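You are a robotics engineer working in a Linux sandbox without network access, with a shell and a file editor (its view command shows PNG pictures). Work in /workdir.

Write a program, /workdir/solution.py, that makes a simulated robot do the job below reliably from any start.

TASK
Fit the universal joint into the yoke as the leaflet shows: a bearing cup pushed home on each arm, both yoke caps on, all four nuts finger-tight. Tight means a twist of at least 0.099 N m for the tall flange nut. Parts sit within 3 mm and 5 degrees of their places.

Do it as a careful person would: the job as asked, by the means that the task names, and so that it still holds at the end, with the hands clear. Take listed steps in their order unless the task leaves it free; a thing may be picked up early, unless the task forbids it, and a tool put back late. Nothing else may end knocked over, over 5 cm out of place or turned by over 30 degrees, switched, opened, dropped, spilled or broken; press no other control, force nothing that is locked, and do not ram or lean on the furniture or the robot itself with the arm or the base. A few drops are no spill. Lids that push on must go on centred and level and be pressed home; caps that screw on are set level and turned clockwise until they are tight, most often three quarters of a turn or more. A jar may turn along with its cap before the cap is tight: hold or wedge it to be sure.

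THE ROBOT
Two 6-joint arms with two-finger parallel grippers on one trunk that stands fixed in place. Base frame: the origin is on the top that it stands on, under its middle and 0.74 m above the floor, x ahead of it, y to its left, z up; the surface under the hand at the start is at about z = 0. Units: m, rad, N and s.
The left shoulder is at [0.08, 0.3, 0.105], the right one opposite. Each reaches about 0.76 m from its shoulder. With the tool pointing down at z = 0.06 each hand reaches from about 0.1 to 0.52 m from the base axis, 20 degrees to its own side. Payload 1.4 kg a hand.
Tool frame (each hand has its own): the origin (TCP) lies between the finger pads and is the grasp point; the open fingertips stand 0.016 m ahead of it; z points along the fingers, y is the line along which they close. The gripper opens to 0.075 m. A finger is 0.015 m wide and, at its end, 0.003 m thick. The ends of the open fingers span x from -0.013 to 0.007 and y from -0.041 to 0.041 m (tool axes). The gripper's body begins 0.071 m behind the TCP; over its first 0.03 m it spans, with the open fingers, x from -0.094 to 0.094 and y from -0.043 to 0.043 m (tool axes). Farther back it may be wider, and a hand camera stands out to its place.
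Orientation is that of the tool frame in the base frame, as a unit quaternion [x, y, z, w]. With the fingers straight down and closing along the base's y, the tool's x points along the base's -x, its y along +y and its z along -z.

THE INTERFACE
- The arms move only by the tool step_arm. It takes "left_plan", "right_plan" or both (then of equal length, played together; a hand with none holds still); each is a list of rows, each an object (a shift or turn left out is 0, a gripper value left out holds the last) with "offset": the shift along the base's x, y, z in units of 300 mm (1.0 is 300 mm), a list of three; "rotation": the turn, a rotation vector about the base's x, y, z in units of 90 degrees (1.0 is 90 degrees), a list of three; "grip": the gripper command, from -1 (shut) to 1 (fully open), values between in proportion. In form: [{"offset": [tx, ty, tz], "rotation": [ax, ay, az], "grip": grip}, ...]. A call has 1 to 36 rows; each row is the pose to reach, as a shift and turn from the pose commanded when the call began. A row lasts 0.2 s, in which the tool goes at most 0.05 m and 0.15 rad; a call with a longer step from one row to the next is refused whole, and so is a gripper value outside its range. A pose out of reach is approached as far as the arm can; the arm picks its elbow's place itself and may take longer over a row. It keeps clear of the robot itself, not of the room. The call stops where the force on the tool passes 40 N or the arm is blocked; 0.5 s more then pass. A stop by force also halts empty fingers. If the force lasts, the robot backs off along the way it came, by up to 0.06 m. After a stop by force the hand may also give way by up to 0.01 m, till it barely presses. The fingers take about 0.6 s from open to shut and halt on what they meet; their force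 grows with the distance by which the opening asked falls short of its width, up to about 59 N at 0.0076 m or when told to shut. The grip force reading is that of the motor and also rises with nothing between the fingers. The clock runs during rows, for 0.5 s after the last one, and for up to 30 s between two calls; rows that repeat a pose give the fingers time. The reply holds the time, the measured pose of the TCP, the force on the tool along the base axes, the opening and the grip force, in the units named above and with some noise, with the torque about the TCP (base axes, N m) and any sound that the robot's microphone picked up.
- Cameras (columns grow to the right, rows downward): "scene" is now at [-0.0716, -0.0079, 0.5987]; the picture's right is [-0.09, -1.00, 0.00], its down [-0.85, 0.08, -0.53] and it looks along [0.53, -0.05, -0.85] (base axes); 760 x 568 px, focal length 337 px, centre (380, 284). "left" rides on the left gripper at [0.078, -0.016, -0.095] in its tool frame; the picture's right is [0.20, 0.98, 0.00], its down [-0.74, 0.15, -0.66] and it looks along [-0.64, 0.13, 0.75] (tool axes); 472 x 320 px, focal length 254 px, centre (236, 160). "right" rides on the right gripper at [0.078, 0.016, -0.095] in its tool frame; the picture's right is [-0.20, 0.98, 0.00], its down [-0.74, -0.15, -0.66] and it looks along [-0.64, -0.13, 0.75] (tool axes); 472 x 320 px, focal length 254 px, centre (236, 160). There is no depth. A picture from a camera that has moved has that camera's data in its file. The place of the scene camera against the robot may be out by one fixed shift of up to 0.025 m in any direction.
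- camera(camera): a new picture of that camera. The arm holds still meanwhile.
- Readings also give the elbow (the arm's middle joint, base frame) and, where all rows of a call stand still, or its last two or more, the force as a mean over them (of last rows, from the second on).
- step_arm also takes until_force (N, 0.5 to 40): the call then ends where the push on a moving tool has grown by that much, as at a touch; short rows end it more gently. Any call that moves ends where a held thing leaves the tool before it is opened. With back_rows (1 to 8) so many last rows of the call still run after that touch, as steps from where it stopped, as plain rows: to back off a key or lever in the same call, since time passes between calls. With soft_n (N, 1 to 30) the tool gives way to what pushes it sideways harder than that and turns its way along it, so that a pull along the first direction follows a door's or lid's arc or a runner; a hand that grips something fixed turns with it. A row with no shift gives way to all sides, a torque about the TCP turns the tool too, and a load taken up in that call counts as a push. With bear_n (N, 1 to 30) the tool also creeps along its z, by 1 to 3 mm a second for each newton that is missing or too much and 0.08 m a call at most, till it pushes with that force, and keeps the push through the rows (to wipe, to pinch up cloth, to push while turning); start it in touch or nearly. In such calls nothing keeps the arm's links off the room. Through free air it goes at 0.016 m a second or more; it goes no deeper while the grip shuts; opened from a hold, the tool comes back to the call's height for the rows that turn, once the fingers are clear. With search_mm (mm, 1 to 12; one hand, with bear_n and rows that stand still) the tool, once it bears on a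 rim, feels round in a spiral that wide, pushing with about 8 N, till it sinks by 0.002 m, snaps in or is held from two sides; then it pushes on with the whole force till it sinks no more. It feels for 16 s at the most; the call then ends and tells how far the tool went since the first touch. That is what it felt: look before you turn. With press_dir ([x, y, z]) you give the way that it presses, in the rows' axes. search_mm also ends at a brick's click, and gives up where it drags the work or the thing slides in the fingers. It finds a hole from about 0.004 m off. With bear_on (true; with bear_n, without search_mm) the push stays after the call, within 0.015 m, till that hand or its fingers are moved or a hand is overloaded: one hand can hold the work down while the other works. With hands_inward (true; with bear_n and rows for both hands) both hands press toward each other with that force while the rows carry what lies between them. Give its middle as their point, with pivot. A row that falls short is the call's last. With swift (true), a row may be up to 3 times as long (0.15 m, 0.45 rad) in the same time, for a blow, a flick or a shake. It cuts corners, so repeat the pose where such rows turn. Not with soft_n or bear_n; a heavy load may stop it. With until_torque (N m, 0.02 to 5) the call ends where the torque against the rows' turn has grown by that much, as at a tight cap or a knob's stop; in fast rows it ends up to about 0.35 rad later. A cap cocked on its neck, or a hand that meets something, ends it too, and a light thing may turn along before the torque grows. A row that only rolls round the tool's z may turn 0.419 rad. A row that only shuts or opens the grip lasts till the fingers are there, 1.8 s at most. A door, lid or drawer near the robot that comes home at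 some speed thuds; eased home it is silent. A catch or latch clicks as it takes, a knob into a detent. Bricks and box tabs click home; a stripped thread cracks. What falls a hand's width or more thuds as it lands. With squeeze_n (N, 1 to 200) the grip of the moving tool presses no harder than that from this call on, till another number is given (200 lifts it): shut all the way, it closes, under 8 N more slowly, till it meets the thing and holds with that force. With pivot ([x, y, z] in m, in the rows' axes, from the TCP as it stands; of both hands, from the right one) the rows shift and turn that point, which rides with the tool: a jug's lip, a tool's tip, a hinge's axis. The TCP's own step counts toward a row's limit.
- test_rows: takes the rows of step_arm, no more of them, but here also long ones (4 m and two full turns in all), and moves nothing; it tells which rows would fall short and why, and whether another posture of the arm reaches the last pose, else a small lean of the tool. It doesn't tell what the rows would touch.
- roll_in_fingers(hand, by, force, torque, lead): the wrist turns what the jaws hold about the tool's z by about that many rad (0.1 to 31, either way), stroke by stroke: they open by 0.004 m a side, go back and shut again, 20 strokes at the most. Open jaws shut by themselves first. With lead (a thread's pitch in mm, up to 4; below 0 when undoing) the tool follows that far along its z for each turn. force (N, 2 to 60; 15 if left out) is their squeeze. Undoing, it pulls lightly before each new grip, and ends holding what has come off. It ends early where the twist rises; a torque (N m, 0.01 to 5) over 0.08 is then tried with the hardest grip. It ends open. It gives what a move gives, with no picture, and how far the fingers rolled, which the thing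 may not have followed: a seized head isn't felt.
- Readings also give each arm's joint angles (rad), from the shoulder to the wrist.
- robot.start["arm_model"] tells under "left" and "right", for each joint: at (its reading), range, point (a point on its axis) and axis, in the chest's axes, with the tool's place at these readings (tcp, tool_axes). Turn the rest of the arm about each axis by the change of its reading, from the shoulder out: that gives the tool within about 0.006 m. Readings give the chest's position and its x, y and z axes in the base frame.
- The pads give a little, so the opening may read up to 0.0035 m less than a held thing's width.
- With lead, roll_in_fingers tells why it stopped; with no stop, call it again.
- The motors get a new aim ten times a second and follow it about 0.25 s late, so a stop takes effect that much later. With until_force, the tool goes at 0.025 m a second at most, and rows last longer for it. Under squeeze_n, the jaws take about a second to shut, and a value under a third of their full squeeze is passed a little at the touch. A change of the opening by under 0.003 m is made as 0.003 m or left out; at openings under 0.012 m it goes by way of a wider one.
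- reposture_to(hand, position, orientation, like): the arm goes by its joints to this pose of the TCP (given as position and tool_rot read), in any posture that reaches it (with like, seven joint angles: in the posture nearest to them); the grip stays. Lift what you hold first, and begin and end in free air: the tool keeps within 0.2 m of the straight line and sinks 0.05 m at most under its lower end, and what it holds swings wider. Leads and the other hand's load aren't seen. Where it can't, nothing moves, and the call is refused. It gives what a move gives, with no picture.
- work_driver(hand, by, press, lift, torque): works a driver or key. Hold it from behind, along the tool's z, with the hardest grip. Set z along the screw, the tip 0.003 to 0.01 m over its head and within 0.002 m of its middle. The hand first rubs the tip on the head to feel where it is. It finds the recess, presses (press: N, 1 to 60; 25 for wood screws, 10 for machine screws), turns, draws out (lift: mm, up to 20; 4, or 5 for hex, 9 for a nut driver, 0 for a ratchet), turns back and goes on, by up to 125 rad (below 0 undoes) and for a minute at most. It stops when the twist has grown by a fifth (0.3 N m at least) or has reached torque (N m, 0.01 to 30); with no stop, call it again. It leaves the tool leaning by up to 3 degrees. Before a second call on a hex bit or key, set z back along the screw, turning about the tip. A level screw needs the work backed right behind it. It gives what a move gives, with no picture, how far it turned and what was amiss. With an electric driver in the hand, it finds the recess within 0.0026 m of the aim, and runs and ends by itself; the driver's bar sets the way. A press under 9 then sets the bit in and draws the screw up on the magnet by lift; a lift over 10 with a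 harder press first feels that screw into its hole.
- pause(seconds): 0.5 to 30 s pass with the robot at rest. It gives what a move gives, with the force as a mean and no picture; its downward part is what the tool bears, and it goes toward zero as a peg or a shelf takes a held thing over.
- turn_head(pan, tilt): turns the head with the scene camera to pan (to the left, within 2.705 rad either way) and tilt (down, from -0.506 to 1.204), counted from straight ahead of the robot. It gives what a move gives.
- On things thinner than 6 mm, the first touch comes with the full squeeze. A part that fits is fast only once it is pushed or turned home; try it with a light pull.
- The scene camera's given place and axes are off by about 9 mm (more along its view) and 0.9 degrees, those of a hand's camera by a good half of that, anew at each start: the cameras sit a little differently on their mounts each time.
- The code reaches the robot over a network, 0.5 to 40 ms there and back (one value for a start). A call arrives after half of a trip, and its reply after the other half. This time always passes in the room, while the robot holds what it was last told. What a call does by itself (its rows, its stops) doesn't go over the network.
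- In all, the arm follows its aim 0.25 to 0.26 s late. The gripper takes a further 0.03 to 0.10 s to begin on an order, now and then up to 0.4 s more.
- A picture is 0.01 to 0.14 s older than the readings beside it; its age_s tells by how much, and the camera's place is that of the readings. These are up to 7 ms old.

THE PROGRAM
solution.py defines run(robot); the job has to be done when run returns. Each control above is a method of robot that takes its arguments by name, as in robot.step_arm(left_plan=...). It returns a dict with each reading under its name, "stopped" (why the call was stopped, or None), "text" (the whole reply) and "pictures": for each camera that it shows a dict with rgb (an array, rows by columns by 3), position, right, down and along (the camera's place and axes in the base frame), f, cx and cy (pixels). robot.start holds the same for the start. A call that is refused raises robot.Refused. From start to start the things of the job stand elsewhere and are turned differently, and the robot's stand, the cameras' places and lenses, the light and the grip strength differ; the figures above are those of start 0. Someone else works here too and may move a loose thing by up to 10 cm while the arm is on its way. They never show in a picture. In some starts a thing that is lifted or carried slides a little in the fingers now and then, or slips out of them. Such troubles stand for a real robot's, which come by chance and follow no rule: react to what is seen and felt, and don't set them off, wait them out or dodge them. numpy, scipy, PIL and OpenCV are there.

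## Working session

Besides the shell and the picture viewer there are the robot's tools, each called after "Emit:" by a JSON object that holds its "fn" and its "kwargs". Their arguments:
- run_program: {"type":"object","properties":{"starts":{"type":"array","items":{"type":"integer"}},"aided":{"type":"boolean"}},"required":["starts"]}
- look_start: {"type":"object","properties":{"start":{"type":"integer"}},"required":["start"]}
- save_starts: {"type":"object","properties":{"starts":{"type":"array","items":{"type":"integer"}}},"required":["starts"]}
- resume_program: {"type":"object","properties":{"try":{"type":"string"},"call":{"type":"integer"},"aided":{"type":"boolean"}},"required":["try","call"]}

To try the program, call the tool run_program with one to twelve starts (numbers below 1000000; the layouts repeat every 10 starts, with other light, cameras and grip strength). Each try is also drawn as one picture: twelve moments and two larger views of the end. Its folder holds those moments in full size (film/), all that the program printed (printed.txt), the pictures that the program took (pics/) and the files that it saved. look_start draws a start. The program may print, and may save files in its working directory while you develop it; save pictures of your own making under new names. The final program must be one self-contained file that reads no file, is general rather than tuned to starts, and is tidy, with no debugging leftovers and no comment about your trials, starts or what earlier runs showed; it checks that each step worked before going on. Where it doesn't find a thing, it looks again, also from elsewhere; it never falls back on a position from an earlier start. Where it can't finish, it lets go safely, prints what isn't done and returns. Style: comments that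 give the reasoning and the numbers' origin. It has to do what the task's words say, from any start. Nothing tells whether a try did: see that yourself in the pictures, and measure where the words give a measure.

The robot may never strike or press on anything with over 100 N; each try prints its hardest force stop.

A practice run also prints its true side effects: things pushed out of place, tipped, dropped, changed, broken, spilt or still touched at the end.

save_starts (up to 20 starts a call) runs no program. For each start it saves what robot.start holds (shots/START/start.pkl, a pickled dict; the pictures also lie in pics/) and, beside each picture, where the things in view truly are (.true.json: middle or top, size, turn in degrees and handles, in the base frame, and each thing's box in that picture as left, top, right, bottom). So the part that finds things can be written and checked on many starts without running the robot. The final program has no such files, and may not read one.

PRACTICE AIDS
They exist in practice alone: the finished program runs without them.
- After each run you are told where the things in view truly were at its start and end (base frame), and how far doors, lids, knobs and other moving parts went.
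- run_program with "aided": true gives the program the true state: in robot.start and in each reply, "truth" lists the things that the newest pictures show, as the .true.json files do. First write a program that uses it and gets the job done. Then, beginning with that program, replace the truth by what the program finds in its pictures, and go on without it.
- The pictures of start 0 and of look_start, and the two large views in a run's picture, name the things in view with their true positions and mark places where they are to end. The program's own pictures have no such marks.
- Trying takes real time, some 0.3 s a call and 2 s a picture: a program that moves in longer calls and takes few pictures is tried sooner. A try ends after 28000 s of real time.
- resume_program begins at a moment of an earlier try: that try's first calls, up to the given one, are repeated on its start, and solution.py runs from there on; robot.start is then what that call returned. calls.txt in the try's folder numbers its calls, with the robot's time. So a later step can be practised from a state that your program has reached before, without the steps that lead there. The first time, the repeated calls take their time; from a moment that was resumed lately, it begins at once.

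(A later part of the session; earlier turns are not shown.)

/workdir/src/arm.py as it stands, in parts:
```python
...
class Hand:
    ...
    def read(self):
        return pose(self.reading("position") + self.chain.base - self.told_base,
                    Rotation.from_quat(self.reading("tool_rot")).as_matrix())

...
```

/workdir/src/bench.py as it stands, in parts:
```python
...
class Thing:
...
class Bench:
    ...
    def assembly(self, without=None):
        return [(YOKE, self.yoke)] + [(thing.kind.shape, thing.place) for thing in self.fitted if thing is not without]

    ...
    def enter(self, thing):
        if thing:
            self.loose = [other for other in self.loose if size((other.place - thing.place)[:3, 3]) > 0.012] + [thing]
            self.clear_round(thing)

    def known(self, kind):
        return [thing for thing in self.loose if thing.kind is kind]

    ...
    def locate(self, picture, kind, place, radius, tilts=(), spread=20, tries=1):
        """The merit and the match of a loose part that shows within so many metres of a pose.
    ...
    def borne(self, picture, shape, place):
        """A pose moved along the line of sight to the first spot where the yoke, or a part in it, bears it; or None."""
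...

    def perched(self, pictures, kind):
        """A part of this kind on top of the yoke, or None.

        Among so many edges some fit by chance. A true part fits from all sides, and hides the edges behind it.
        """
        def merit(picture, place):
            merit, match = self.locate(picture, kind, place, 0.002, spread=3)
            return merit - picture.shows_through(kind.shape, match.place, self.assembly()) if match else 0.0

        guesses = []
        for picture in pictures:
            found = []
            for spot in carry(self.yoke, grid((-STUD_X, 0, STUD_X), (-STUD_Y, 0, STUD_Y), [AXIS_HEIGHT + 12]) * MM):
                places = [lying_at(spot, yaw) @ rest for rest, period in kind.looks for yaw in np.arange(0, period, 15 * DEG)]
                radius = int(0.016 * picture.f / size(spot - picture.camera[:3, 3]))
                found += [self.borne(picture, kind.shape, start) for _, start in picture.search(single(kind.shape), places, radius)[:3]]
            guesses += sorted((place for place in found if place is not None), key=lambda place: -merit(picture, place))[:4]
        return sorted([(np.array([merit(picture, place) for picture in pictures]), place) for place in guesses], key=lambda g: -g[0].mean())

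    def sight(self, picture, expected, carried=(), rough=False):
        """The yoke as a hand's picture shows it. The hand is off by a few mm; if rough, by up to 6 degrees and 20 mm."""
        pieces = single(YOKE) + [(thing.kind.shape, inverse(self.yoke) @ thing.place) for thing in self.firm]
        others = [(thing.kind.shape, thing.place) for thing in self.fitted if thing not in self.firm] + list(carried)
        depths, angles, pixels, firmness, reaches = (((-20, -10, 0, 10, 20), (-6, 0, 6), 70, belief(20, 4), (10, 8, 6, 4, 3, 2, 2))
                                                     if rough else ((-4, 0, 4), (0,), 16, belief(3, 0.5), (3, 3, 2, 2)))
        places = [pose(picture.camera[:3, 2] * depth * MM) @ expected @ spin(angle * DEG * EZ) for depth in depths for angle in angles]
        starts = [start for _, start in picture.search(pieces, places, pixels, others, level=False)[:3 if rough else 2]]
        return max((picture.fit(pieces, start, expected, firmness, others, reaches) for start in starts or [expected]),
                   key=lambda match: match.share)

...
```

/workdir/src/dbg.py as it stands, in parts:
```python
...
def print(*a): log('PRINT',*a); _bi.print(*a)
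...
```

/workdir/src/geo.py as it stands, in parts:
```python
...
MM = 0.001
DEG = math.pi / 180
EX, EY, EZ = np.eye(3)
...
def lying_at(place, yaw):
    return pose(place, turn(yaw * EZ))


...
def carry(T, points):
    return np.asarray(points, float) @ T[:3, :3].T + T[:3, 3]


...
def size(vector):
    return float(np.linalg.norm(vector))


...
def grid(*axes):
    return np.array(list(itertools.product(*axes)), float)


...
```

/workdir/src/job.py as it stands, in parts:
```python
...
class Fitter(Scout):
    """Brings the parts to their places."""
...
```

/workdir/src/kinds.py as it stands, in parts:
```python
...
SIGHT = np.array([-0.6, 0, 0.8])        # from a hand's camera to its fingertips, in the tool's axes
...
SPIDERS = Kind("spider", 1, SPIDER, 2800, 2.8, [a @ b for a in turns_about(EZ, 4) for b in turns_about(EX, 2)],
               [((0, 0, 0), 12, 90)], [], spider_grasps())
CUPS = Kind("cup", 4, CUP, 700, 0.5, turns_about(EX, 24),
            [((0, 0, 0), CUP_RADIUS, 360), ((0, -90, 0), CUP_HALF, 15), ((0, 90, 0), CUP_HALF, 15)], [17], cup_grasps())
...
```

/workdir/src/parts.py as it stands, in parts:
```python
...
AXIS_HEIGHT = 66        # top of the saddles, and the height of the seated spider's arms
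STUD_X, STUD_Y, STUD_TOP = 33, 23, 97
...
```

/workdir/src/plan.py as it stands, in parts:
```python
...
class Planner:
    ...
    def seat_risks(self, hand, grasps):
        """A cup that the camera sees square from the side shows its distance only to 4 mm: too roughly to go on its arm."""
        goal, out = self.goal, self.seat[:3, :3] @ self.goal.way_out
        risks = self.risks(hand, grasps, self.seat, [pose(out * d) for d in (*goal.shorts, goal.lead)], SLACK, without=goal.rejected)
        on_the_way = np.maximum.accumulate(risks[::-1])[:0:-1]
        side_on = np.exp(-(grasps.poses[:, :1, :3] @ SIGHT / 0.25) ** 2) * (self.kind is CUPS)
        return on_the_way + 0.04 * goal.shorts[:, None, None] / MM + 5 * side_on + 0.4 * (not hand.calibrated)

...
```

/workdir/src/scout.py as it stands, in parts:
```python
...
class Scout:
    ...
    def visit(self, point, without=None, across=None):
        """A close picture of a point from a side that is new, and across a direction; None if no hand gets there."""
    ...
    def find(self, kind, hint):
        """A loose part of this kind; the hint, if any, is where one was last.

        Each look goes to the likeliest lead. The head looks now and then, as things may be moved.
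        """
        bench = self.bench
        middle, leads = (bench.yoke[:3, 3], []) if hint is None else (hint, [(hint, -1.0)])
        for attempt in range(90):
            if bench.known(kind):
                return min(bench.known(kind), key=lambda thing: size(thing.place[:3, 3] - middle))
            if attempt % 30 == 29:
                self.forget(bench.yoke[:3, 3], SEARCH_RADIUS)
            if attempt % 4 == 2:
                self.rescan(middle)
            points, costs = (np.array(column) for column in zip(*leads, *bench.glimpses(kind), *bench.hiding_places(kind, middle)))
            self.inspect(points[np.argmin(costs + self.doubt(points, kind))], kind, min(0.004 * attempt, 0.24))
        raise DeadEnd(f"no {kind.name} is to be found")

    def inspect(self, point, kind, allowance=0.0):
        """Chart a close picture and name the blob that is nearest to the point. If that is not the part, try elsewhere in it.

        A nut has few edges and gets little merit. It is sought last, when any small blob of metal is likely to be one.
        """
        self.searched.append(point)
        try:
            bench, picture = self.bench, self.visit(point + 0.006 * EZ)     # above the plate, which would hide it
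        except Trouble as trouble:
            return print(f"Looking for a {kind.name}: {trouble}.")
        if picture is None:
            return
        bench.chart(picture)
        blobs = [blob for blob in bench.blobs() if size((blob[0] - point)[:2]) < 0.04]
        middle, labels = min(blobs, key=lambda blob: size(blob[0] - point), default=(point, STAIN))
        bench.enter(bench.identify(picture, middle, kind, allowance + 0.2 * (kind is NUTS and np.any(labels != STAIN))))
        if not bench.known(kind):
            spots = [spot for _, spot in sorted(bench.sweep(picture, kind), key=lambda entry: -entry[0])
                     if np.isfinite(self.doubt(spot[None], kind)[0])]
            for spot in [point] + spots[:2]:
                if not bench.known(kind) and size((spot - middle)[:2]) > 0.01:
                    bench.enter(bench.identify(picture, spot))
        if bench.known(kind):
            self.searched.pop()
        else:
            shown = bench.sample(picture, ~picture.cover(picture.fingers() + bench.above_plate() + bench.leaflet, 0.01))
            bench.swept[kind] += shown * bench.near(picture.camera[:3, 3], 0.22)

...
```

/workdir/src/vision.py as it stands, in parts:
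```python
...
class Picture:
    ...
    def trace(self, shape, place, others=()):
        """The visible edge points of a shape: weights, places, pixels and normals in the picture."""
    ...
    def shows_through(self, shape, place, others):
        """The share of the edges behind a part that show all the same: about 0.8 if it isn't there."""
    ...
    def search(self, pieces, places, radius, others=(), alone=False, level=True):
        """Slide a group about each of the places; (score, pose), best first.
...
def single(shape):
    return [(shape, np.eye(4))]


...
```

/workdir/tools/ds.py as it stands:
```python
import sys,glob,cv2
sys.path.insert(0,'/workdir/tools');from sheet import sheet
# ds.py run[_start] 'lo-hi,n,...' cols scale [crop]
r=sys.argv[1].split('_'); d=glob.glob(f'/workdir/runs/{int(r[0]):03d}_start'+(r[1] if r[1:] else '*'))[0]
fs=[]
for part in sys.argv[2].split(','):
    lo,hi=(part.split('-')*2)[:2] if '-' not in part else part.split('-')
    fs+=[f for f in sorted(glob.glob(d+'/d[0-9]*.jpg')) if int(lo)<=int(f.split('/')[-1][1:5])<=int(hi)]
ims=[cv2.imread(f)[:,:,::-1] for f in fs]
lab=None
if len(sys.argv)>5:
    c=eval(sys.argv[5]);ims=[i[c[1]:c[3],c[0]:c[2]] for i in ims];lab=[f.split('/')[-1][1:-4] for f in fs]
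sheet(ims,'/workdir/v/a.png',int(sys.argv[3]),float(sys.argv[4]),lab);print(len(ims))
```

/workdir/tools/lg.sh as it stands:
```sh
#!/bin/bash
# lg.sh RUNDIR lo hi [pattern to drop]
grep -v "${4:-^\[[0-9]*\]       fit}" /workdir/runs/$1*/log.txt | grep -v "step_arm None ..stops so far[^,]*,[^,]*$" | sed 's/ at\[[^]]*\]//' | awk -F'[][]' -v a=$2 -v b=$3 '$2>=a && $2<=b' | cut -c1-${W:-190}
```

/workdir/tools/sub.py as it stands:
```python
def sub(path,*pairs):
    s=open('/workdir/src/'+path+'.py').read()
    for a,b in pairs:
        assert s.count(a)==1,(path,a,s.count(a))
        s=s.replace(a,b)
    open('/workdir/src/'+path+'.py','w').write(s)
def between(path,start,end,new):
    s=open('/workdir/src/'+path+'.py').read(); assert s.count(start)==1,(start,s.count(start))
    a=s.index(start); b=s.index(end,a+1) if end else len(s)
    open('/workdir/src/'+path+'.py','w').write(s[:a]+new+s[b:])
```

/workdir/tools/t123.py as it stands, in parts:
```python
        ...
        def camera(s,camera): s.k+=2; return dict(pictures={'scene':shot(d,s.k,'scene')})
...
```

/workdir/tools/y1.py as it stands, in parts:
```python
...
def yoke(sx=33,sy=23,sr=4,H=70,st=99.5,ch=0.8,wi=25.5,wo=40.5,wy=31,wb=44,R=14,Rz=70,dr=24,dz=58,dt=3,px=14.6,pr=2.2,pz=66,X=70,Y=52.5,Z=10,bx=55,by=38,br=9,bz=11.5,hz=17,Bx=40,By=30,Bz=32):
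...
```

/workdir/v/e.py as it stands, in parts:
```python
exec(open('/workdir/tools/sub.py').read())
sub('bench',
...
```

```bash
cd /workdir && cat > /tmp/e2.py <<'EOF'
exec(open('/workdir/tools/sub.py').read())
between('bench','    def perched(self','    def sight(self','''    def perched(self, pictures, kind):
        """A part of this kind on top of the yoke, or None.

        Among so many edges some fit by chance, with a merit of up to 0.3. A true part fits from all sides, and
        hides the edges behind it: that gives about 0.6.
        """
        def merit(place, views):
            results = [(picture, *self.locate(picture, kind, place, 0.002, spread=3)) for picture in views]
            return sum(fit - picture.shows_through(kind.shape, match.place, self.assembly())
                       for picture, fit, match in results if match) / len(views)

        guesses = []
        for picture in pictures:
            found = []
            for spot in carry(self.yoke, grid((-STUD_X, 0, STUD_X), (-STUD_Y, 0, STUD_Y), [AXIS_HEIGHT + 12]) * MM):
                places = [lying_at(spot, yaw) @ rest for rest, period in kind.looks for yaw in np.arange(0, period, 15 * DEG)]
                radius = int(0.016 * picture.f / size(spot - picture.camera[:3, 3]))
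                found += [self.borne(picture, kind.shape, start) for _, start in picture.search(single(kind.shape), places, radius)[:3]]
            likeliest = sorted((place for place in found if place is not None), key=lambda place: -merit(place, [picture]))
            guesses += [(merit(place, pictures), place) for place in likeliest[:4]]
        best, place = max(guesses, key=lambda guess: guess[0], default=(0, None))
        return Thing(kind, place) if best > 0.42 else None

''')
sub('scout',
('''        Each look goes to the likeliest lead. The head looks now and then, as things may be moved.
        """
        bench = self.bench
        middle, leads = (bench.yoke[:3, 3], []) if hint is None else (hint, [(hint, -1.0)])
''','''        Each look goes to the likeliest lead. The head looks now and then, as things may be moved.
        A part that was lost over the yoke may have stayed on top of it.
        """
        bench, top = self.bench, carry(self.bench.yoke, STUD_TOP * MM * EZ)
        middle, leads = bench.yoke[:3, 3], [(top, 2.0)]
        if hint is not None:
            middle, leads = hint, [(hint, -1.0), (top, 2.0 * (size((hint - top)[:2]) > 0.08))]
'''),
('''    def inspect(self, point, kind, allowance=0.0):
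        """Chart a close picture and name the blob that is nearest to the point. If that is not the part, try elsewhere in it.

        A nut has few edges and gets little merit. It is sought last, when any small blob of metal is likely to be one.
        """
        self.searched.append(point)
        try:
            bench, picture = self.bench, self.visit(point + 0.006 * EZ)     # above the plate, which would hide it
        except Trouble as trouble:
            return print(f"Looking for a {kind.name}: {trouble}.")
        if picture is None:
            return
''','''    def inspect(self, point, kind, allowance=0.0):
        self.searched.append(point)
        try:
            if point[2] > AXIS_HEIGHT * MM:
                self.inspect_yoke(point, kind)
            else:
                self.inspect_bench(point, kind, allowance)
        except Trouble as trouble:
            print(f"Looking for a {kind.name}: {trouble}.")
        if self.bench.known(kind):
            self.searched.pop()

    def inspect_yoke(self, point, kind):
        pictures = [picture for picture in (self.visit(point) for _ in range(4)) if picture is not None and picture.tied]
        if len(pictures) > 2:
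            self.bench.enter(self.bench.perched(pictures, kind))

    def inspect_bench(self, point, kind, allowance):
        """Chart a close picture and name the blob that is nearest to the point. If that is not the part, try elsewhere in it.

        A nut has few edges and gets little merit. It is sought last, when any small blob of metal is likely to be one.
        """
        bench, picture = self.bench, self.visit(point + 0.006 * EZ)     # above the plate, which would hide it
        if picture is None:
            return
'''),
('''        if bench.known(kind):
            self.searched.pop()
        else:
            shown''','''        if not bench.known(kind):
            shown'''))
sub('plan',
('''        """A cup that the camera sees square from the side shows its distance only to 4 mm: too roughly to go on its arm."""
''','''        """A part that the camera sees square to its way in shows its distance only to 4 mm: too roughly to go on an arm or a stud."""
'''),
('''        side_on = np.exp(-(grasps.poses[:, :1, :3] @ SIGHT / 0.25) ** 2) * (self.kind is CUPS)
''','''        side_on = np.exp(-(goal.way_out @ grasps.poses[:, None, :3, :3] @ SIGHT / 0.25) ** 2) * (self.kind is not SPIDERS)
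'''))
EOF
python3 /tmp/e2.py; cat tools/x.sh; cat src/dbg.py | sed -n 1,154p
```

```text
#!/bin/bash
# x.sh [until] [checkpoint] -> development build ; x.sh final -> clean build
cd /workdir; M="src/geo.py src/parts.py src/vision.py src/kinds.py src/arm.py src/bench.py src/plan.py src/scout.py src/job.py"
if [ "$1" = final ]; then tools/mk.sh $M; exit; fi
echo -e "\nUNTIL=${1:-99};RESUME='${2:+/workdir/$2}'" > v/cfg.py
tools/mk.sh $M src/draw.py v/cfg.py src/dbg.py $3


# ---- development only: logs, overlays, checkpoints
import time as _time, traceback as _tb, builtins as _bi
class _P(_pk.Pickler):
    def persistent_id(s,o):
        if o is s.robot: return ('robot',)
        if isinstance(o,type) and globals().get(o.__name__) is o and o.__module__==__name__: return ('g',o.__name__)
        if isinstance(o,(Shape,Kind)):
            for k in ('YOKE','SPIDER','CUP','CAP','NUT','CRADLE','LEAFLET','SPIDERS','CUPS','CAPS','NUTS'):
                if globals()[k] is o: return ('g',k)
            for k,v in FINGERS.items():
                if v is o: return ('f',k)
class _U(_pk.Unpickler):
    def persistent_load(s,i): return s.robot if i[0]=='robot' else globals()[i[1]] if i[0]=='g' else FINGERS[i[1]]
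CALLS=[0];_F=[None];_T0=_time.time();_cur=[None]
_out=open('log.txt','w')
def log(*a): _bi.print(f'[{CALLS[0]}]',*a,file=_out,flush=True)
def print(*a): log('PRINT',*a); _bi.print(*a)
def keep(f):
    import gzip
    f.link.rgb=f.link.shot=None; pl,f.planner=f.planner,None; pics=f.link.now.pop('pictures',None); cells=f.bench.cells; f.bench.cells=None; lay=f.bench.layers; f.bench.layers=None
    with gzip.open(f'ck_{CALLS[0]:04d}.pkl','wb') as o:
        p=_P(o);p.robot=f.link.robot;p.dump((CALLS[0],f))
    f.planner=pl; f.bench.cells=cells; f.bench.layers=lay
    if pics: f.link.now['pictures']=pics
def restore(path,robot):
    import gzip
    with gzip.open(path,'rb') as o:
        u=_U(o);u.robot=robot;CALLS[0],f=u.load()
    f.bench.cells=Bench(f.bench.yoke).cells; f.bench.refresh(); _F[0]=f; f.bench.__dict__.setdefault('swept',Bench(f.bench.yoke).swept)
    f.__dict__.setdefault('searched',[]); f.room.__dict__.setdefault('leeway',0.0); f.room.__dict__.setdefault('stoppages',[]); f.room.__dict__.setdefault('chance',np.random.default_rng(0))
    for g in f.goals: g.__dict__.setdefault('rejected',None)
    if f.goals and not f.goals[0].thing: f.goals[0].rejected=next((t for t in f.bench.loose if t.place[2,3]>0.05),None)
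    if not hasattr(f.bench,'firm'):
        f.bench.firm=[g.thing for g in f.goals if g.done and g.kind in (CAPS,NUTS)]
        for g in f.goals:
            if g.done and g.kind is CAPS: g.thing.place=g.seat
    return f
def _name(sh): return next((k for k in ('YOKE','SPIDER','CUP','CAP','NUT') if globals()[k] is sh),'fingers')
def _flush():
    c=_cur[0]
    if c is None: return
    n,pic,rgb,fits,tag=c; _cur[0]=None
    items=[(sh,pic.camera@T) for sh,(T,m) in fits.items()]
    im=draw(pic,items,2,rgb=rgb); cv2.putText(im,f'{n} {tag} '+' '.join(f'{_name(sh)[:3]}{m.share:.2f}' for sh,(T,m) in fits.items()),(3,20),0,0.8,(255,255,0),2)
    cv2.imwrite(f'd{n:04d}.jpg',im[:,:,::-1],[1,88])
_do=Link.do;_tag=['']
def _logged(self,control,**k):
    r=_do(self,control,**k);CALLS[0]+=1
    if control=='camera': self.shot=dict(r['pictures'][k['camera']]); self.rgb=self.shot['rgb']
    else:
        extra=[l for l in r['text'].split('\n') if l and not l.startswith(('left_','right_','chest','head','t:','left joints allow','right joints allow','stops so far'))]
        if extra or r['stopped']: log('   ',control,r['stopped'],extra)
    return r
Link.do=_logged
_look=Hand.look
def _look2(self,*a,**k):
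    _flush(); pic=_look(self,*a,**k); _cur[0]=(CALLS[0],pic,self.link.rgb,{},self.side[0]+' '+_tag[0])
    with open(f'p{CALLS[0]:04d}.pkl','wb') as o: _pk.dump(dict(side=self.side,camera=pic.camera,tool=pic.tool,mount=self.mount,width=self.width,tint=pic.bench_tint,truth=self.link.now.get('truth'),motors=pic.motors,shot={**self.link.shot,'rgb':cv2.imencode('.png',self.link.rgb)[1]}),o)
    return pic
Hand.look=_look2
_fit=Picture.fit
def _fit2(self,pieces,start,expected,*a,**k):
    m=_fit(self,pieces,start,expected,*a,**k); c=_cur[0]
    if c and c[1] is self and pieces[0][0] not in FINGERS.values():
        sh=pieces[0][0]
        if sh not in c[3] or m.share>c[3][sh][1].share: c[3][sh]=(inverse(self.camera)@m.place,m)
        if _tag[0] not in ('inspect','confirm') or sh is YOKE:
            e=AXIS if sh is YOKE else np.eye(4)
            if not(sh is YOKE and _tag[0]=='calibrate'): log(f'      fit {_name(sh)} {m.share:.2f} n{m.count}',g6(expected@e,m.place@e))
    return m
Picture.fit=_fit2
_LAY={0:(0.225,-0.12),1:(0.225,-0.12),2:(0.274,-0.095),3:(0.227,-0.193),4:(0.275,-0.045),5:(0.275,-0.045),7:(0.275,-0.045),8:(0.275,-0.045),6:(0.225,-0.195),9:(0.275,-0.145)}
def _shift(f):
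    y=f.bench.yoke[:2,3]; return np.r_[y-min(map(np.array,_LAY.values()),key=lambda p:size(p-y)),0]
def true_near(f,name,p):
    ts=[t for t in f.link.now.get('truth') or [] if t['name'].endswith(name)]
    if not ts: return ''
    t=min(ts,key=lambda t:size(t['centre']+_shift(f)-p))
    return f"truth {fmt((t['centre']+_shift(f)-p)*1e3,0)} y{t['yaw']} t{t['tilt']}"
def yo(T): return p6(inverse(_F[0].bench.yoke)@T)
def _d(x):
    if isinstance(x,Hand): return x.side
    if isinstance(x,Goal): return x.name
    if isinstance(x,Kind): return x.name
    if isinstance(x,Thing): return f'{x.kind.name}{p6(x.place)} '+true_near(_F[0],x.kind.name,x.place[:3,3])
    if isinstance(x,Choice): return f'Choice({x.cost:.1f} {x.hand and x.hand.side} w={x.width} short={x.short} '+(f'grasp{p6(x.grasp)}' if x.grasp is not None else '')+(f' place{p6(x.place)}' if x.place is not None else '')+')'
    if isinstance(x,np.ndarray): return p6(x) if x.shape==(4,4) else fmt(x*1e3) if x.size<=12 else 'array'
    if isinstance(x,float): return f'{x:.4f}'
    return '' if isinstance(x,(Picture,list)) or x is None else str(x)
def trace(cls,name,tag=False,after=None,before=None,args=True):
    old=getattr(cls,name)
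    def new(self,*a,**k):
        t=_time.process_time(); was=_tag[0]
        if before: before(self,*a)
        if tag: _tag[0]=name; log(f'> {name}',*map(_d,a),f't={_F[0].link.now["t"]} real={_time.time()-_T0:.0f}')
        try: r=old(self,*a,**k)
        finally: _tag[0]=was
        if not tag: log(f'   {name}',*(map(_d,a) if args else ()),'->',_d(r),f'({_time.process_time()-t:.1f}s)',after(self,r,*a) if after else '')
        elif after: log(f'< {name}',after(self,r,*a))
        return r
    setattr(cls,name,new)
def _state(h,*a): return f'at{p6(h.place)} w={h.width*1e3:.1f} g={h.reading("gripper_force")} F={h.reading("ft_force")} M={h.reading("torque")}'
def _map(f,*a): cv2.imwrite(f'm{CALLS[0]:04d}.png',mapimg(f.bench)[0:660,50:950,::-1]); return ''
for _n in ('pick','put','finish'): trace(Fitter,_n,True,before=lambda f,*a:keep(f))
for _n in ('shove','insert','put_down','push','screw','check','visit','rescan','park','achieve','line_up'): trace(Fitter,_n,True)
trace(Fitter,'work_in',True,after=lambda f,r,*a:_d(r))
trace(Fitter,'survey',True,after=lambda f,r:_map(f)+p6(f.bench.yoke)+' leaflet '+' '.join(p6(T) for _,T in f.bench.leaflet))
trace(Fitter,'inspect',True,after=_map);trace(Fitter,'confirm',True)
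trace(Fitter,'calibrate',True,after=lambda f,r,h:_map(f)+f'errors {fmt(h.errors/DEG)} base {fmt((h.chain.base-h.told_base)*1e3)} true {fmt(_shift(f)*1e3)} mount {g6(h.told_mount,h.mount)} {h.mount_share:.2f}')
trace(Bench,'identify');trace(Planner,'shove');trace(Planner,'put',args=False);trace(Fitter,'find')
_pp=Planner.pick
def _pp2(s,t,place=None):
    r=_pp(s,t,place)
    if place is None and t in s.room.bench.loose: log('   pick',_d(t),'->',_d(r))
    return r
Planner.pick=_pp2
def _merit(cls,name,fn):
    old=getattr(cls,name)
    def new(*a,**k):
        r=old(*a,**k); fn(r,*a); return r
    setattr(cls,name,new)
_merit(Bench,'locate',lambda r,*a:_tag[0]=='pick' and log(f'      locate merit {r[0]:.2f}'))
_merit(Picture,'shows_through',lambda r,pic,sh,T,others:log(f'      through {r:.2f} score {pic.slide(pic.template(single(sh),T,others),0)[0]:.2f} along {abs(unit((T-pic.camera)[:3,3])@_F[0].way_out):.2f}'))
trace(Fitter,'relocate',args=False,after=lambda f,r,pic,t,*a:true_near(f,t.kind.name,r[:3,3]))
def _rel(f,T): return fmt(((T-f.seat)[:3,3]@f.seat[:3,:3])*1e3)
trace(Fitter,'watch',args=False,after=lambda f,r:f'{"" if r.tied else "UNTIED "}held{g6(f.taken,f.held.place)} off seat{_rel(f,r.tool@f.held.place)} '+true_near(f,f.held.kind.name,(r.tool@f.held.place)[:3,3]))
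trace(Fitter,'measure',args=False,after=lambda f,r,*a:('' if r is None else f'off seat{_rel(f,r)} ')+true_near(f,f.goal.kind.name,(f.seat if r is None else r)[:3,3]))
trace(Hand,'glide',args=False,after=lambda h,r,*a:f'miss{g6(a[-1],h.place)} '+_state(h))
trace(Hand,'open_to',after=_state);trace(Hand,'press',args=False,after=lambda h,r,*a:f'{size(a[1]):.1f}N miss{g6(a[0],h.place)} '+_state(h))
trace(Room,'travel',args=False,after=lambda s,r,h,q,*a:f'{h.side} miss{g6(h.chain.tool(q),h.place)} q={fmt(h.joints/DEG,0)} '+_state(h))
_run0=Hand.run
def _run2(h,*a,**k):
    q=h.joints; r=_run0(h,*a,**k)
    if 'until_torque' in k: log(f'   turn {r} by {(h.joints[5]-q[5])/DEG:.0f}',_state(h))
    return r
Hand.run=_run2
_init=Fitter.__init__
def _init2(f,robot):
    if RESUME: f.__dict__.update(restore(RESUME,robot).__dict__); f.link.now.update(robot.start)
    else: _init(f,robot)
    _F[0]=f
Fitter.__init__=_init2
_achieve=Fitter.achieve
def _achieve2(f,g):
    if f.goals.index(g)>=UNTIL: raise Trouble('enough')
    _achieve(f,g)
Fitter.achieve=_achieve2
_run=run
def run(robot):
    try: _run(robot)
    except Exception: print(_tb.format_exc())
    _flush(); log('end t',_F[0].link.now['t'],f'real {_time.time()-_T0:.0f} cpu {_time.process_time():.0f}')
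```

```bash
cd /workdir && ls runs/053_start161/ck_* | tail -5 && tools/x.sh 99 runs/053_start161/ck_1020.pkl && python3 -c "import ast;ast.parse(open('solution.py').read())" && W=200 tools/lg.sh 053_start161 990 1030 | cut -c1-220 | tail -50
```

```text
runs/053_start161/ck_0916.pkl
runs/053_start161/ck_0924.pkl
runs/053_start161/ck_0931.pkl
runs/053_start161/ck_1009.pkl
runs/053_start161/ck_1020.pkl
[1011]    open_to 0.0750 ->  (0.0s) w=75.0 g=0.1 F=[-1.7, -1.2, -2.9] M=[-0.01, -0.07, 0.0]
[1012]    travel ->  (0.3s) right miss[-0.3 -0.8 -1.0 0.1 -0.4 -0.0] q=[55 -19 114 55 8 13] w=75.0 g=0.1 F=[-1.8, -0.9, -2.5] M=[-0.02, -0.06, 0.02]
[1013]       through 0.52 score 0.04 along 0.65
[1013]    measure ->  (0.2s) 
[1013] > visit [211.7 -78.9 111.0] nut[212.2 -78.7 103.4 1.0 -0.4 -44.8]  [0.0 0.0 1000.0] t=1657.4 real=2149
[1014]    travel ->  (0.1s) right miss[0.7 0.7 0.1 -0.6 -0.2 -0.5] q=[40 -17 114 66 -31 -89] w=75.0 g=0.1 F=[-0.9, 0.8, 0.9] M=[-0.03, -0.08, -0.04]
[1015]       through 0.81 score -0.01 along 0.60
[1015]    measure ->  (0.1s) 
[1015] > visit [211.7 -78.9 111.0] nut[212.2 -78.7 103.4 1.0 -0.4 -44.8]  [0.0 0.0 1000.0] t=1661.9 real=2152
[1015] > park t=1661.9 real=2152
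[1016]    travel ->  (0.1s) right miss[-1.8 -0.2 1.9 0.4 -0.6 0.7] q=[-21 25 73 81 -2 -0] w=75.0 g=0.0 F=[-5.8, 1.7, -2.6] M=[0.0, -0.05, 0.03]
[1017]    travel ->  (0.1s) left miss[-0.4 3.4 -0.4 0.6 -0.5 0.3] q=[-62 2 98 46 8 -19] w=75.0 g=0.0 F=[0.8, 0.8, 1.1] M=[0.04, -0.01, -0.02]
[1018]       through 0.88 score 0.15 along 0.61
[1018]    measure ->  (0.2s) 
[1018] > visit [211.7 -78.9 111.0] nut[212.2 -78.7 103.4 1.0 -0.4 -44.8]  [0.0 0.0 1000.0] t=1672.3 real=2160
[1019]    travel ->  (0.1s) left miss[1.5 -2.1 -0.7 0.5 -0.2 0.4] q=[-58 11 86 67 32 92] w=75.0 g=0.1 F=[-3.4, 3.6, -1.9] M=[0.04, -0.05, 0.01]
[1020]       through 0.65 score 0.14 along 0.54
[1020]    measure ->  (0.2s) 
[1020] PRINT Working on the fourth nut: the fourth nut is not in its place.
[1020] > pick t=1676.7 real=2164
[1020] > inspect [211.7 -78.9 0.0] nut 0.0000 t=1676.7 real=2164
[1020] > visit [211.7 -78.9 6.0] t=1676.7 real=2164
[1021]    travel ->  (0.1s) left miss[-2.0 0.1 0.2 -0.7 0.3 -0.5] q=[-68 18 88 58 4 12] w=75.0 g=0.1 F=[-0.6, 1.2, -0.2] M=[0.03, 0.05, -0.05]
[1022]    identify  [240.0 -96.8 8.0] nut 0.0000 ->  (0.4s) 
[1022]    identify  [211.7 -78.9 0.0] ->  (0.5s) 
[1022]    identify  [78.5 -225.6 11.3] ->  (0.9s) 
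[1022]    identify  [86.1 -201.7 10.5] ->  (1.0s) 
[1022] < inspect 
[1022] > inspect [211.7 -78.9 0.0] nut 0.0040 t=1681.5 real=2172
[1022] > visit [211.7 -78.9 6.0] t=1681.5 real=2172
[1023]    travel ->  (0.1s) left miss[-0.3 -0.1 -2.0 0.3 0.3 -0.1] q=[-65 4 99 57 2 -85] w=75.0 g=0.0 F=[-0.9, 0.8, -1.2] M=[-0.02, 0.02, 0.02]
[1024]    identify  [240.0 -96.8 8.0] nut 0.0040 ->  (0.1s) 
[1024]    identify  [211.7 -78.9 0.0] ->  (0.6s) 
[1024]    identify  [303.3 50.8 11.3] ->  (0.6s) 
[1024]    identify  [213.7 34.5 11.3] ->  (0.5s) 
[1024] < inspect 
[1024] > rescan [211.7 -78.9 0.0] t=1689.7 real=2181
[1026] > inspect [211.7 -78.9 0.0] nut 0.0080 t=1693.9 real=2183
[1026] > visit [211.7 -78.9 6.0] t=1693.9 real=2183
[1027]    travel ->  (0.1s) left miss[1.2 -0.3 0.3 0.1 -0.0 0.6] q=[-56 2 104 57 18 98] w=75.0 g=0.1 F=[2.0, -3.2, 1.6] M=[0.01, 0.04, 0.02]
[1028]    identify  [228.0 -67.0 8.0] nut 0.0080 ->  (0.6s) 
[1028]    identify  [211.7 -78.9 0.0] ->  (0.6s) 
[1028]    identify  [61.5 25.9 10.5] ->  (0.9s) 
[1028]    identify  [258.1 7.0 11.3] ->  (0.4s) 
[1028] < inspect 
[1028] > inspect [251.4 -318.5 8.0] nut 0.0120 t=1699.9 real=2192
[1028] > visit [251.4 -318.5 14.0] t=1699.9 real=2192
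[1028] > park t=1699.9 real=2192
[1029]    travel ->  (0.1s) left miss[-2.6 -0.9 -0.3 0.1 -0.0 -0.7] q=[-1 -20 100 80 0 -12] w=75.0 g=0.1 F=[0.6, -0.6, 1.9] M=[-0.02, 0.02, -0.05]
[1030]    travel ->  (0.1s) right miss[-0.0 -0.8 -0.2 -0.0 0.4 -0.2] q=[-11 18 104 73 -2 9] w=75.0 g=0.1 F=[3.7, -1.2, 0.0] M=[0.07, 0.04, 0.01]
```

```bash
cd /workdir && cat > v/ex.py <<'EOF'

_pick0=Fitter.pick;_first=[True]
def _pick1(f):
    if _first[0]: _first[0]=False; f.hint=np.array([0.2117,-0.0789,0])
    return _pick0(f)
Fitter.pick=_pick1
trace(Bench,'perched')
EOF
tools/x.sh 99 runs/053_start161/ck_1020.pkl v/ex.py
```

```text
(no output)
```

Emit:
{"fn": "resume_program", "kwargs": {"try": "053_start161", "call": 1020}}

```text
start 161: the program ran to its end; ended at 2397 s after 270 calls; force stops 0; side effects: none; picture: runs/054_start161/film.png
truly, at the start (base frame, m): new joint spider middle [0.214, 0.04, 0.012], turned 157.0 degrees; bearing cup middle [0.359, -0.176, 0.022], turned -50.0 degrees; bearing cup middle [0.395, -0.219, 0.022], turned -50.0 degrees; bearing cup middle [0.431, -0.262, 0.022], turned -50.0 degrees; bearing cup middle [0.467, -0.305, 0.022], turned -50.0 degrees; yoke cap middle [0.116, 0.001, 0.01], turned -12.0 degrees; yoke cap middle [0.106, -0.17, 0.01], turned -39.0 degrees; tall flange nut middle [0.183, -0.212, 0.007], turned 79.0 degrees; tall flange nut middle [0.305, -0.409, 0.007], turned -99.0 degrees; tall flange nut middle [0.592, -0.27, 0.007], turned -17.0 degrees; joint parts board middle [0.388, -0.261, 0.008], turned -50.0 degrees; scrap tray middle [0.555, -0.449, 0.015], turned -45.0 degrees; universal joint leaflet middle [0.493, 0.064, 0.133], turned -58.0 degrees; new float middle [0.619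, -0.569, 0.01], turned -45.0 degrees; brown float middle [0.682, -0.506, 0.01], turned -45.0 degrees
truly, at the end (base frame, m): new joint spider middle [0.226, -0.119, 0.066], turned 134.0 degrees; bearing cup middle [0.203, -0.096, 0.066], turned -135.0 degrees; bearing cup middle [0.202, -0.142, 0.066], turned -46.0 degrees; bearing cup middle [0.249, -0.097, 0.066], turned -46.0 degrees; bearing cup middle [0.25, -0.144, 0.066], turned 45.0 degrees; yoke cap middle [0.203, -0.097, 0.076], turned 44.0 degrees; yoke cap middle [0.25, -0.144, 0.076], turned -135.0 degrees; tall flange nut middle [0.266, -0.127, 0.092], turned 73.0 degrees; tall flange nut middle [0.187, -0.113, 0.092], turned -32.0 degrees; tall flange nut middle [0.233, -0.16, 0.092], turned -34.0 degrees; tall flange nut middle [0.219, -0.081, 0.092], turned 145.0 degrees; joint parts board middle [0.389, -0.262, 0.008], turned -50.0 degrees; scrap tray middle [0.555, -0.449, 0.015], turned -45.0 degrees; new float middle [0.619, -0.569, 0.01], turned -45.0 degrees; universal joint leaflet middle [0.493, 0.064, 0.133], turned -58.0 degrees; brown float middle [0.682, -0.506, 0.01], turned -45.0 degrees
The joint is fitted and the nuts are tight.
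```

```bash
cd /workdir; grep -E "^\[[0-9]+\] (>|PRINT)|perched|pick |put |locate" runs/054_start161/log.txt | grep -v "> visit\|> park" | cut -c1-220 | head -70
```

```text
[1020] > achieve the fourth nut t=1676.7 real=1070
[1020] > pick t=1676.7 real=1070
[1020] > inspect [211.7 -78.9 0.0] nut 0.0000 t=1676.7 real=1070
[1022] > inspect [211.7 -78.9 0.0] nut 0.0040 t=1681.5 real=1080
[1024] > rescan [211.7 -78.9 0.0] t=1691.7 real=1089
[1026] > inspect [218.9 -118.4 97.0] nut 0.0080 t=1697.5 real=1093
[1036]    perched  nut ->  (25.5s) 
[1036] > inspect [211.7 -78.9 0.0] nut 0.0120 t=1726.2 real=1136
[1038] > inspect [218.9 -118.4 97.0] nut 0.0160 t=1754.7 real=1150
[1047] > inspect [156.0 -120.0 8.0] nut 0.0200 t=1781.9 real=1165
[1049] > rescan [211.7 -78.9 0.0] t=1786.7 real=1174
[1051] > inspect [268.0 -152.0 8.0] nut 0.0240 t=1793.3 real=1177
[1053] > inspect [221.7 -454.1 8.0] nut 0.0280 t=1797.5 real=1184
[1056] > inspect [287.0 -475.5 8.0] nut 0.0320 t=1810.1 real=1195
[1058] > inspect [204.0 -168.0 8.0] nut 0.0360 t=1816.8 real=1203
[1060] > rescan [211.7 -78.9 0.0] t=1824.9 real=1212
[1062] > inspect [236.0 -200.0 8.0] nut 0.0400 t=1830.5 real=1215
[1064] > inspect [300.0 -136.0 8.0] nut 0.0440 t=1833.1 real=1223
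[1066] > inspect [380.0 24.0 8.0] nut 0.0480 t=1842.2 real=1234
[1068] > inspect [44.0 24.0 8.0] nut 0.0520 t=1853.0 real=1244
[1070] > rescan [211.7 -78.9 0.0] t=1860.9 real=1255
[1072] > inspect [412.0 -24.0 8.0] nut 0.0560 t=1868.5 real=1259
[1074] > inspect [76.0 -264.0 8.0] nut 0.0600 t=1873.0 real=1267
[1077] > inspect [332.0 104.0 8.0] nut 0.0640 t=1889.3 real=1281
[1079] > inspect [92.0 -328.0 8.0] nut 0.0680 t=1900.6 real=1291
[1082] > rescan [211.7 -78.9 0.0] t=1915.7 real=1304
[1084] > inspect [284.0 184.0 8.0] nut 0.0720 t=1921.7 real=1307
[1086] > inspect [211.7 -78.9 0.0] nut 0.0760 t=1927.6 real=1316
[1089] > inspect [252.0 -120.0 8.0] nut 0.0800 t=1942.5 real=1327
[1091] > inspect [76.0 216.0 8.0] nut 0.0840 t=1951.0 real=1335
[1094] > rescan [211.7 -78.9 0.0] t=1964.8 real=1348
[1096] > inspect [572.0 -136.0 8.0] nut 0.0880 t=1971.5 real=1351
[1098] > inspect [156.0 -120.0 8.0] nut 0.0920 t=1977.8 real=1362
[1100] > inspect [236.0 -168.0 8.0] nut 0.0960 t=1989.3 real=1372
[1102] > inspect [364.0 248.0 8.0] nut 0.1000 t=2000.1 real=1381
[1105] > rescan [211.7 -78.9 0.0] t=2012.9 real=1392
[1107] > inspect [572.0 104.0 8.0] nut 0.1040 t=2019.4 real=1396
[1107] > inspect [620.0 -104.0 8.0] nut 0.1080 t=2019.4 real=1396
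[1110] > inspect [508.0 -392.0 8.0] nut 0.1120 t=2028.4 real=1406
[1112] > inspect [211.7 -78.9 0.0] nut 0.1160 t=2037.4 real=1416
[1115] > rescan [211.7 -78.9 0.0] t=2052.8 real=1429
[1117] > inspect [211.7 -78.9 0.0] nut 0.1200 t=2058.8 real=1432
[1119] > inspect [218.9 -118.4 97.0] nut 0.1240 t=2062.1 real=1440
[1127]    perched  nut -> nut[205.5 -91.1 93.3 87.7 -36.3 -34.5]  (16.8s) 
[1127]    pick nut[205.5 -91.1 93.3 87.7 -36.3 -34.5]  -> Choice(6.6 right w=0.015 short=None grasp[0.0 12.7 4.8 90.7 -90.7 52.4])
[1131] > confirm  nut[205.5 -91.1 93.3 87.7 -36.3 -34.5]  t=2120.0 real=1487
[1131]       locate merit 1.23
[1131]    relocate -> [201.5 -90.0 93.6 86.4 -40.8 -38.8] (0.1s) 
[1133]       locate merit 1.10
[1133]    relocate -> [201.5 -89.5 93.0 86.3 -40.8 -39.0] (0.1s) 
[1135]       locate merit 0.94
[1135]    relocate -> [202.0 -89.2 92.6 86.2 -40.7 -39.1] (0.1s) 
[1137] > put t=2128.2 real=1493
[1138]    put -> Choice(5.3 right w=None short=None  place[388.0 -124.0 7.3 54.0 -93.5 -88.7]) (0.0s) 
[1138] > put_down Choice(5.3 right w=None short=None  place[388.0 -124.0 7.3 54.0 -93.5 -88.7]) t=2128.2 real=1494
[1145] > pick t=2139.3 real=1502
[1145]    pick nut[387.5 -123.9 7.3 53.8 -93.7 -88.9]  -> Choice(2.0 left w=0.015 short=None grasp[0.0 11.9 6.9 97.5 -97.5 45.5])
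[1151] > confirm  nut[387.5 -123.9 7.3 53.8 -93.7 -88.9]  t=2153.9 real=1510
[1151]       locate merit 1.08
[1151]    relocate -> [386.6 -117.3 6.6 53.5 -93.9 -89.4] (0.1s) 
[1153]       locate merit 1.04
[1153]    relocate -> [387.7 -116.1 6.0 54.3 -92.9 -88.8] (0.2s) 
[1155]       locate merit 1.00
[1155]    relocate -> [387.8 -115.5 5.5 55.4 -91.6 -87.8] (0.2s) 
[1157]       locate merit 0.90
[1157]    relocate -> [386.4 -117.7 5.5 55.7 -91.1 -87.7] (0.2s) 
[1159]       locate merit 1.01
[1159]    relocate -> [386.6 -117.9 5.4 54.7 -91.9 -88.9] (0.2s) 
[1161] > put t=2165.2 real=1519
[1162]    put -> Choice(0.3 left w=None short=0.0  place[0.0 0.0 0.0 0.0 0.0 0.0]) (0.0s) 
```

```bash
cd /workdir && W=200 tools/lg.sh 054_start161 1026 1047 | cut -c1-200 | grep -v identify | head -60; grep -n "fit YOKE" runs/054_start161/log.txt | sed -n 1,16p
```

```text
[1026] > inspect [218.9 -118.4 97.0] nut 0.0080 t=1697.5 real=1093
[1026] > visit [218.9 -118.4 97.0] t=1697.5 real=1093
[1027]    travel ->  (0.1s) left miss[1.6 -0.2 -0.6 0.1 -0.5 0.9] q=[-61 18 80 62 2 -82] w=75.0 g=0.0 F=[-2.4, 4.3, -2.8] M=[-0.02, -0.04, 0.08]
[1028] > visit [218.9 -118.4 97.0] t=1699.4 real=1095
[1030]    travel ->  (0.1s) left miss[-1.2 -0.1 -1.0 0.3 -0.4 -0.1] q=[-78 17 82 62 -3 83] w=75.0 g=0.1 F=[0.8, 1.4, -1.8] M=[-0.01, 0.03, 0.0]
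[1031] > visit [218.9 -118.4 97.0] t=1709.5 real=1100
[1031] > park t=1709.5 real=1101
[1032]    travel ->  (0.1s) left miss[1.8 1.6 1.8 0.7 -0.2 -0.2] q=[-1 -19 100 79 0 -12] w=75.0 g=0.0 F=[1.9, 0.1, 2.1] M=[0.03, -0.03, -0.04]
[1033]    travel ->  (0.1s) right miss[1.9 -0.0 -1.0 -0.4 -0.2 -0.5] q=[46 -5 103 73 -12 -53] w=75.0 g=0.0 F=[3.0, 3.7, 3.0] M=[0.02, 0.0, -0.03]
[1034] > visit [218.9 -118.4 97.0] t=1721.9 real=1107
[1035]    travel ->  (0.1s) right miss[-3.6 1.2 0.5 0.2 -0.2 0.5] q=[50 -31 119 62 5 8] w=75.0 g=0.3 F=[2.1, 2.0, 2.8] M=[0.01, 0.05, -0.02]
[1036]       through 0.94 score 0.36 along 0.97
[1036]       through 0.95 score 0.24 along 0.97
[1036]       through 0.94 score 0.31 along 0.97
[1036]       through 0.57 score 0.18 along 0.91
[1036]       through 0.50 score 0.25 along 0.91
[1036]       through 0.50 score 0.23 along 0.91
[1036]       through 0.50 score 0.26 along 0.91
[1036]       through 0.50 score 0.26 along 0.91
[1036]       through 0.50 score 0.24 along 0.91
[1036]       through 0.83 score 0.26 along 0.93
[1036]       through 0.86 score 0.21 along 0.93
[1036]       through 0.88 score 0.26 along 0.89
[1036]       through 0.89 score 0.27 along 0.88
[1036]       through 0.88 score 0.29 along 0.88
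[1036]       through 0.88 score 0.29 along 0.88
[1036]       through 0.88 score 0.31 along 0.88
[1036]       through 0.88 score 0.29 along 0.88
[1036]       through 0.92 score 0.28 along 0.84
[1036]       through 0.94 score 0.28 along 0.84
[1036]       through 0.93 score 0.30 along 0.84
[1036]       through 0.50 score 0.26 along 0.83
[1036]       through 0.50 score 0.27 along 0.83
[1036]       through 0.50 score 0.26 along 0.82
[1036]       through 0.92 score 0.36 along 0.79
[1036]       through 0.94 score 0.31 along 0.79
[1036]       through 0.50 score 0.26 along 0.91
[1036]       through 0.50 score 0.10 along 0.87
[1036]       through 0.25 score 0.09 along 0.69
[1036]       through 0.40 score 0.10 along 0.57
[1036]       through 0.50 score 0.25 along 0.91
[1036]       through 0.50 score 0.12 along 0.86
[1036]       through 0.18 score 0.10 along 0.69
[1036]       through 0.40 score 0.14 along 0.59
[1036]       through 0.50 score 0.26 along 0.91
[1036]       through 0.50 score 0.15 along 0.86
[1036]       through 0.33 score 0.14 along 0.71
[1036]       through 0.50 score 0.13 along 0.60
[1036]       through 0.50 score 0.24 along 0.91
[1036]       through 0.50 score 0.10 along 0.86
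[1036]       through 0.18 score 0.10 along 0.69
[1036]       through 0.56 score 0.07 along 0.56
[1036]       through 0.92 score 0.26 along 0.79
[1036]       through 0.91 score 0.25 along 0.79
[1036]       through 0.90 score 0.17 along 0.79
[1036]       through 0.86 score 0.16 along 0.86
[1036]       through 0.50 score 0.22 along 0.86
[1036]       through 0.77 score 0.15 along 0.88
[1036]       through 0.80 score 0.28 along 0.82
[1036]       through 0.47 score 0.23 along 0.80
6:[1022]       fit YOKE 0.87 n518 [-0.7 -0.1 -0.8 -0.0 0.4 -0.3]
7:[1022]       fit YOKE 0.87 n518 [-0.7 -0.1 -0.8 -0.0 0.4 -0.3]
16:[1024]       fit YOKE 0.92 n474 [0.9 0.2 -0.0 -0.3 0.4 0.0]
17:[1024]       fit YOKE 0.91 n474 [0.9 0.2 -0.0 -0.3 0.4 0.0]
27:[1028]       fit YOKE 0.90 n518 [1.1 0.4 -0.4 -0.3 0.4 -0.0]
28:[1028]       fit YOKE 0.90 n518 [1.1 0.4 -0.4 -0.3 0.4 -0.0]
31:[1031]       fit YOKE 0.90 n482 [0.3 -0.5 0.7 0.0 0.2 -0.2]
32:[1031]       fit YOKE 0.90 n482 [0.3 -0.5 0.7 0.0 0.2 -0.2]
37:[1034]       fit YOKE 0.74 n460 [0.1 -0.9 -2.0 -0.0 0.3 0.1]
38:[1034]       fit YOKE 0.75 n463 [0.1 -0.9 -1.9 -0.0 0.3 0.1]
41:[1036]       fit YOKE 0.80 n467 [0.6 -0.7 -0.1 0.3 -0.2 -0.1]
42:[1036]       fit YOKE 0.80 n466 [0.6 -0.7 -0.1 0.3 -0.2 -0.1]
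191:[1038]       fit YOKE 0.78 n498 [1.3 -0.6 -1.0 0.1 0.1 -0.2]
192:[1038]       fit YOKE 0.78 n498 [1.3 -0.6 -1.0 0.1 0.1 -0.2]
212:[1049]       fit YOKE 0.85 n241 [-0.6 -1.3 1.4 -0.1 0.3 -0.0]
213:[1049]       fit YOKE 0.64 n231 [-1.3 0.1 4.0 -0.7 -0.5 -0.2]
```

```bash
cd /workdir && ls runs/054_start161/d10[2-4]*; python3 tools/ds.py 54_161 '1028-1036,1040-1047,1120-1127' 4 0.5
```

```text
runs/054_start161/d1022.jpg
runs/054_start161/d1024.jpg
runs/054_start161/d1028.jpg
runs/054_start161/d1031.jpg
runs/054_start161/d1034.jpg
runs/054_start161/d1036.jpg
runs/054_start161/d1038.jpg
runs/054_start161/d1040.jpg
runs/054_start161/d1043.jpg
runs/054_start161/d1045.jpg
runs/054_start161/d1047.jpg
runs/054_start161/d1049.jpg
12
```

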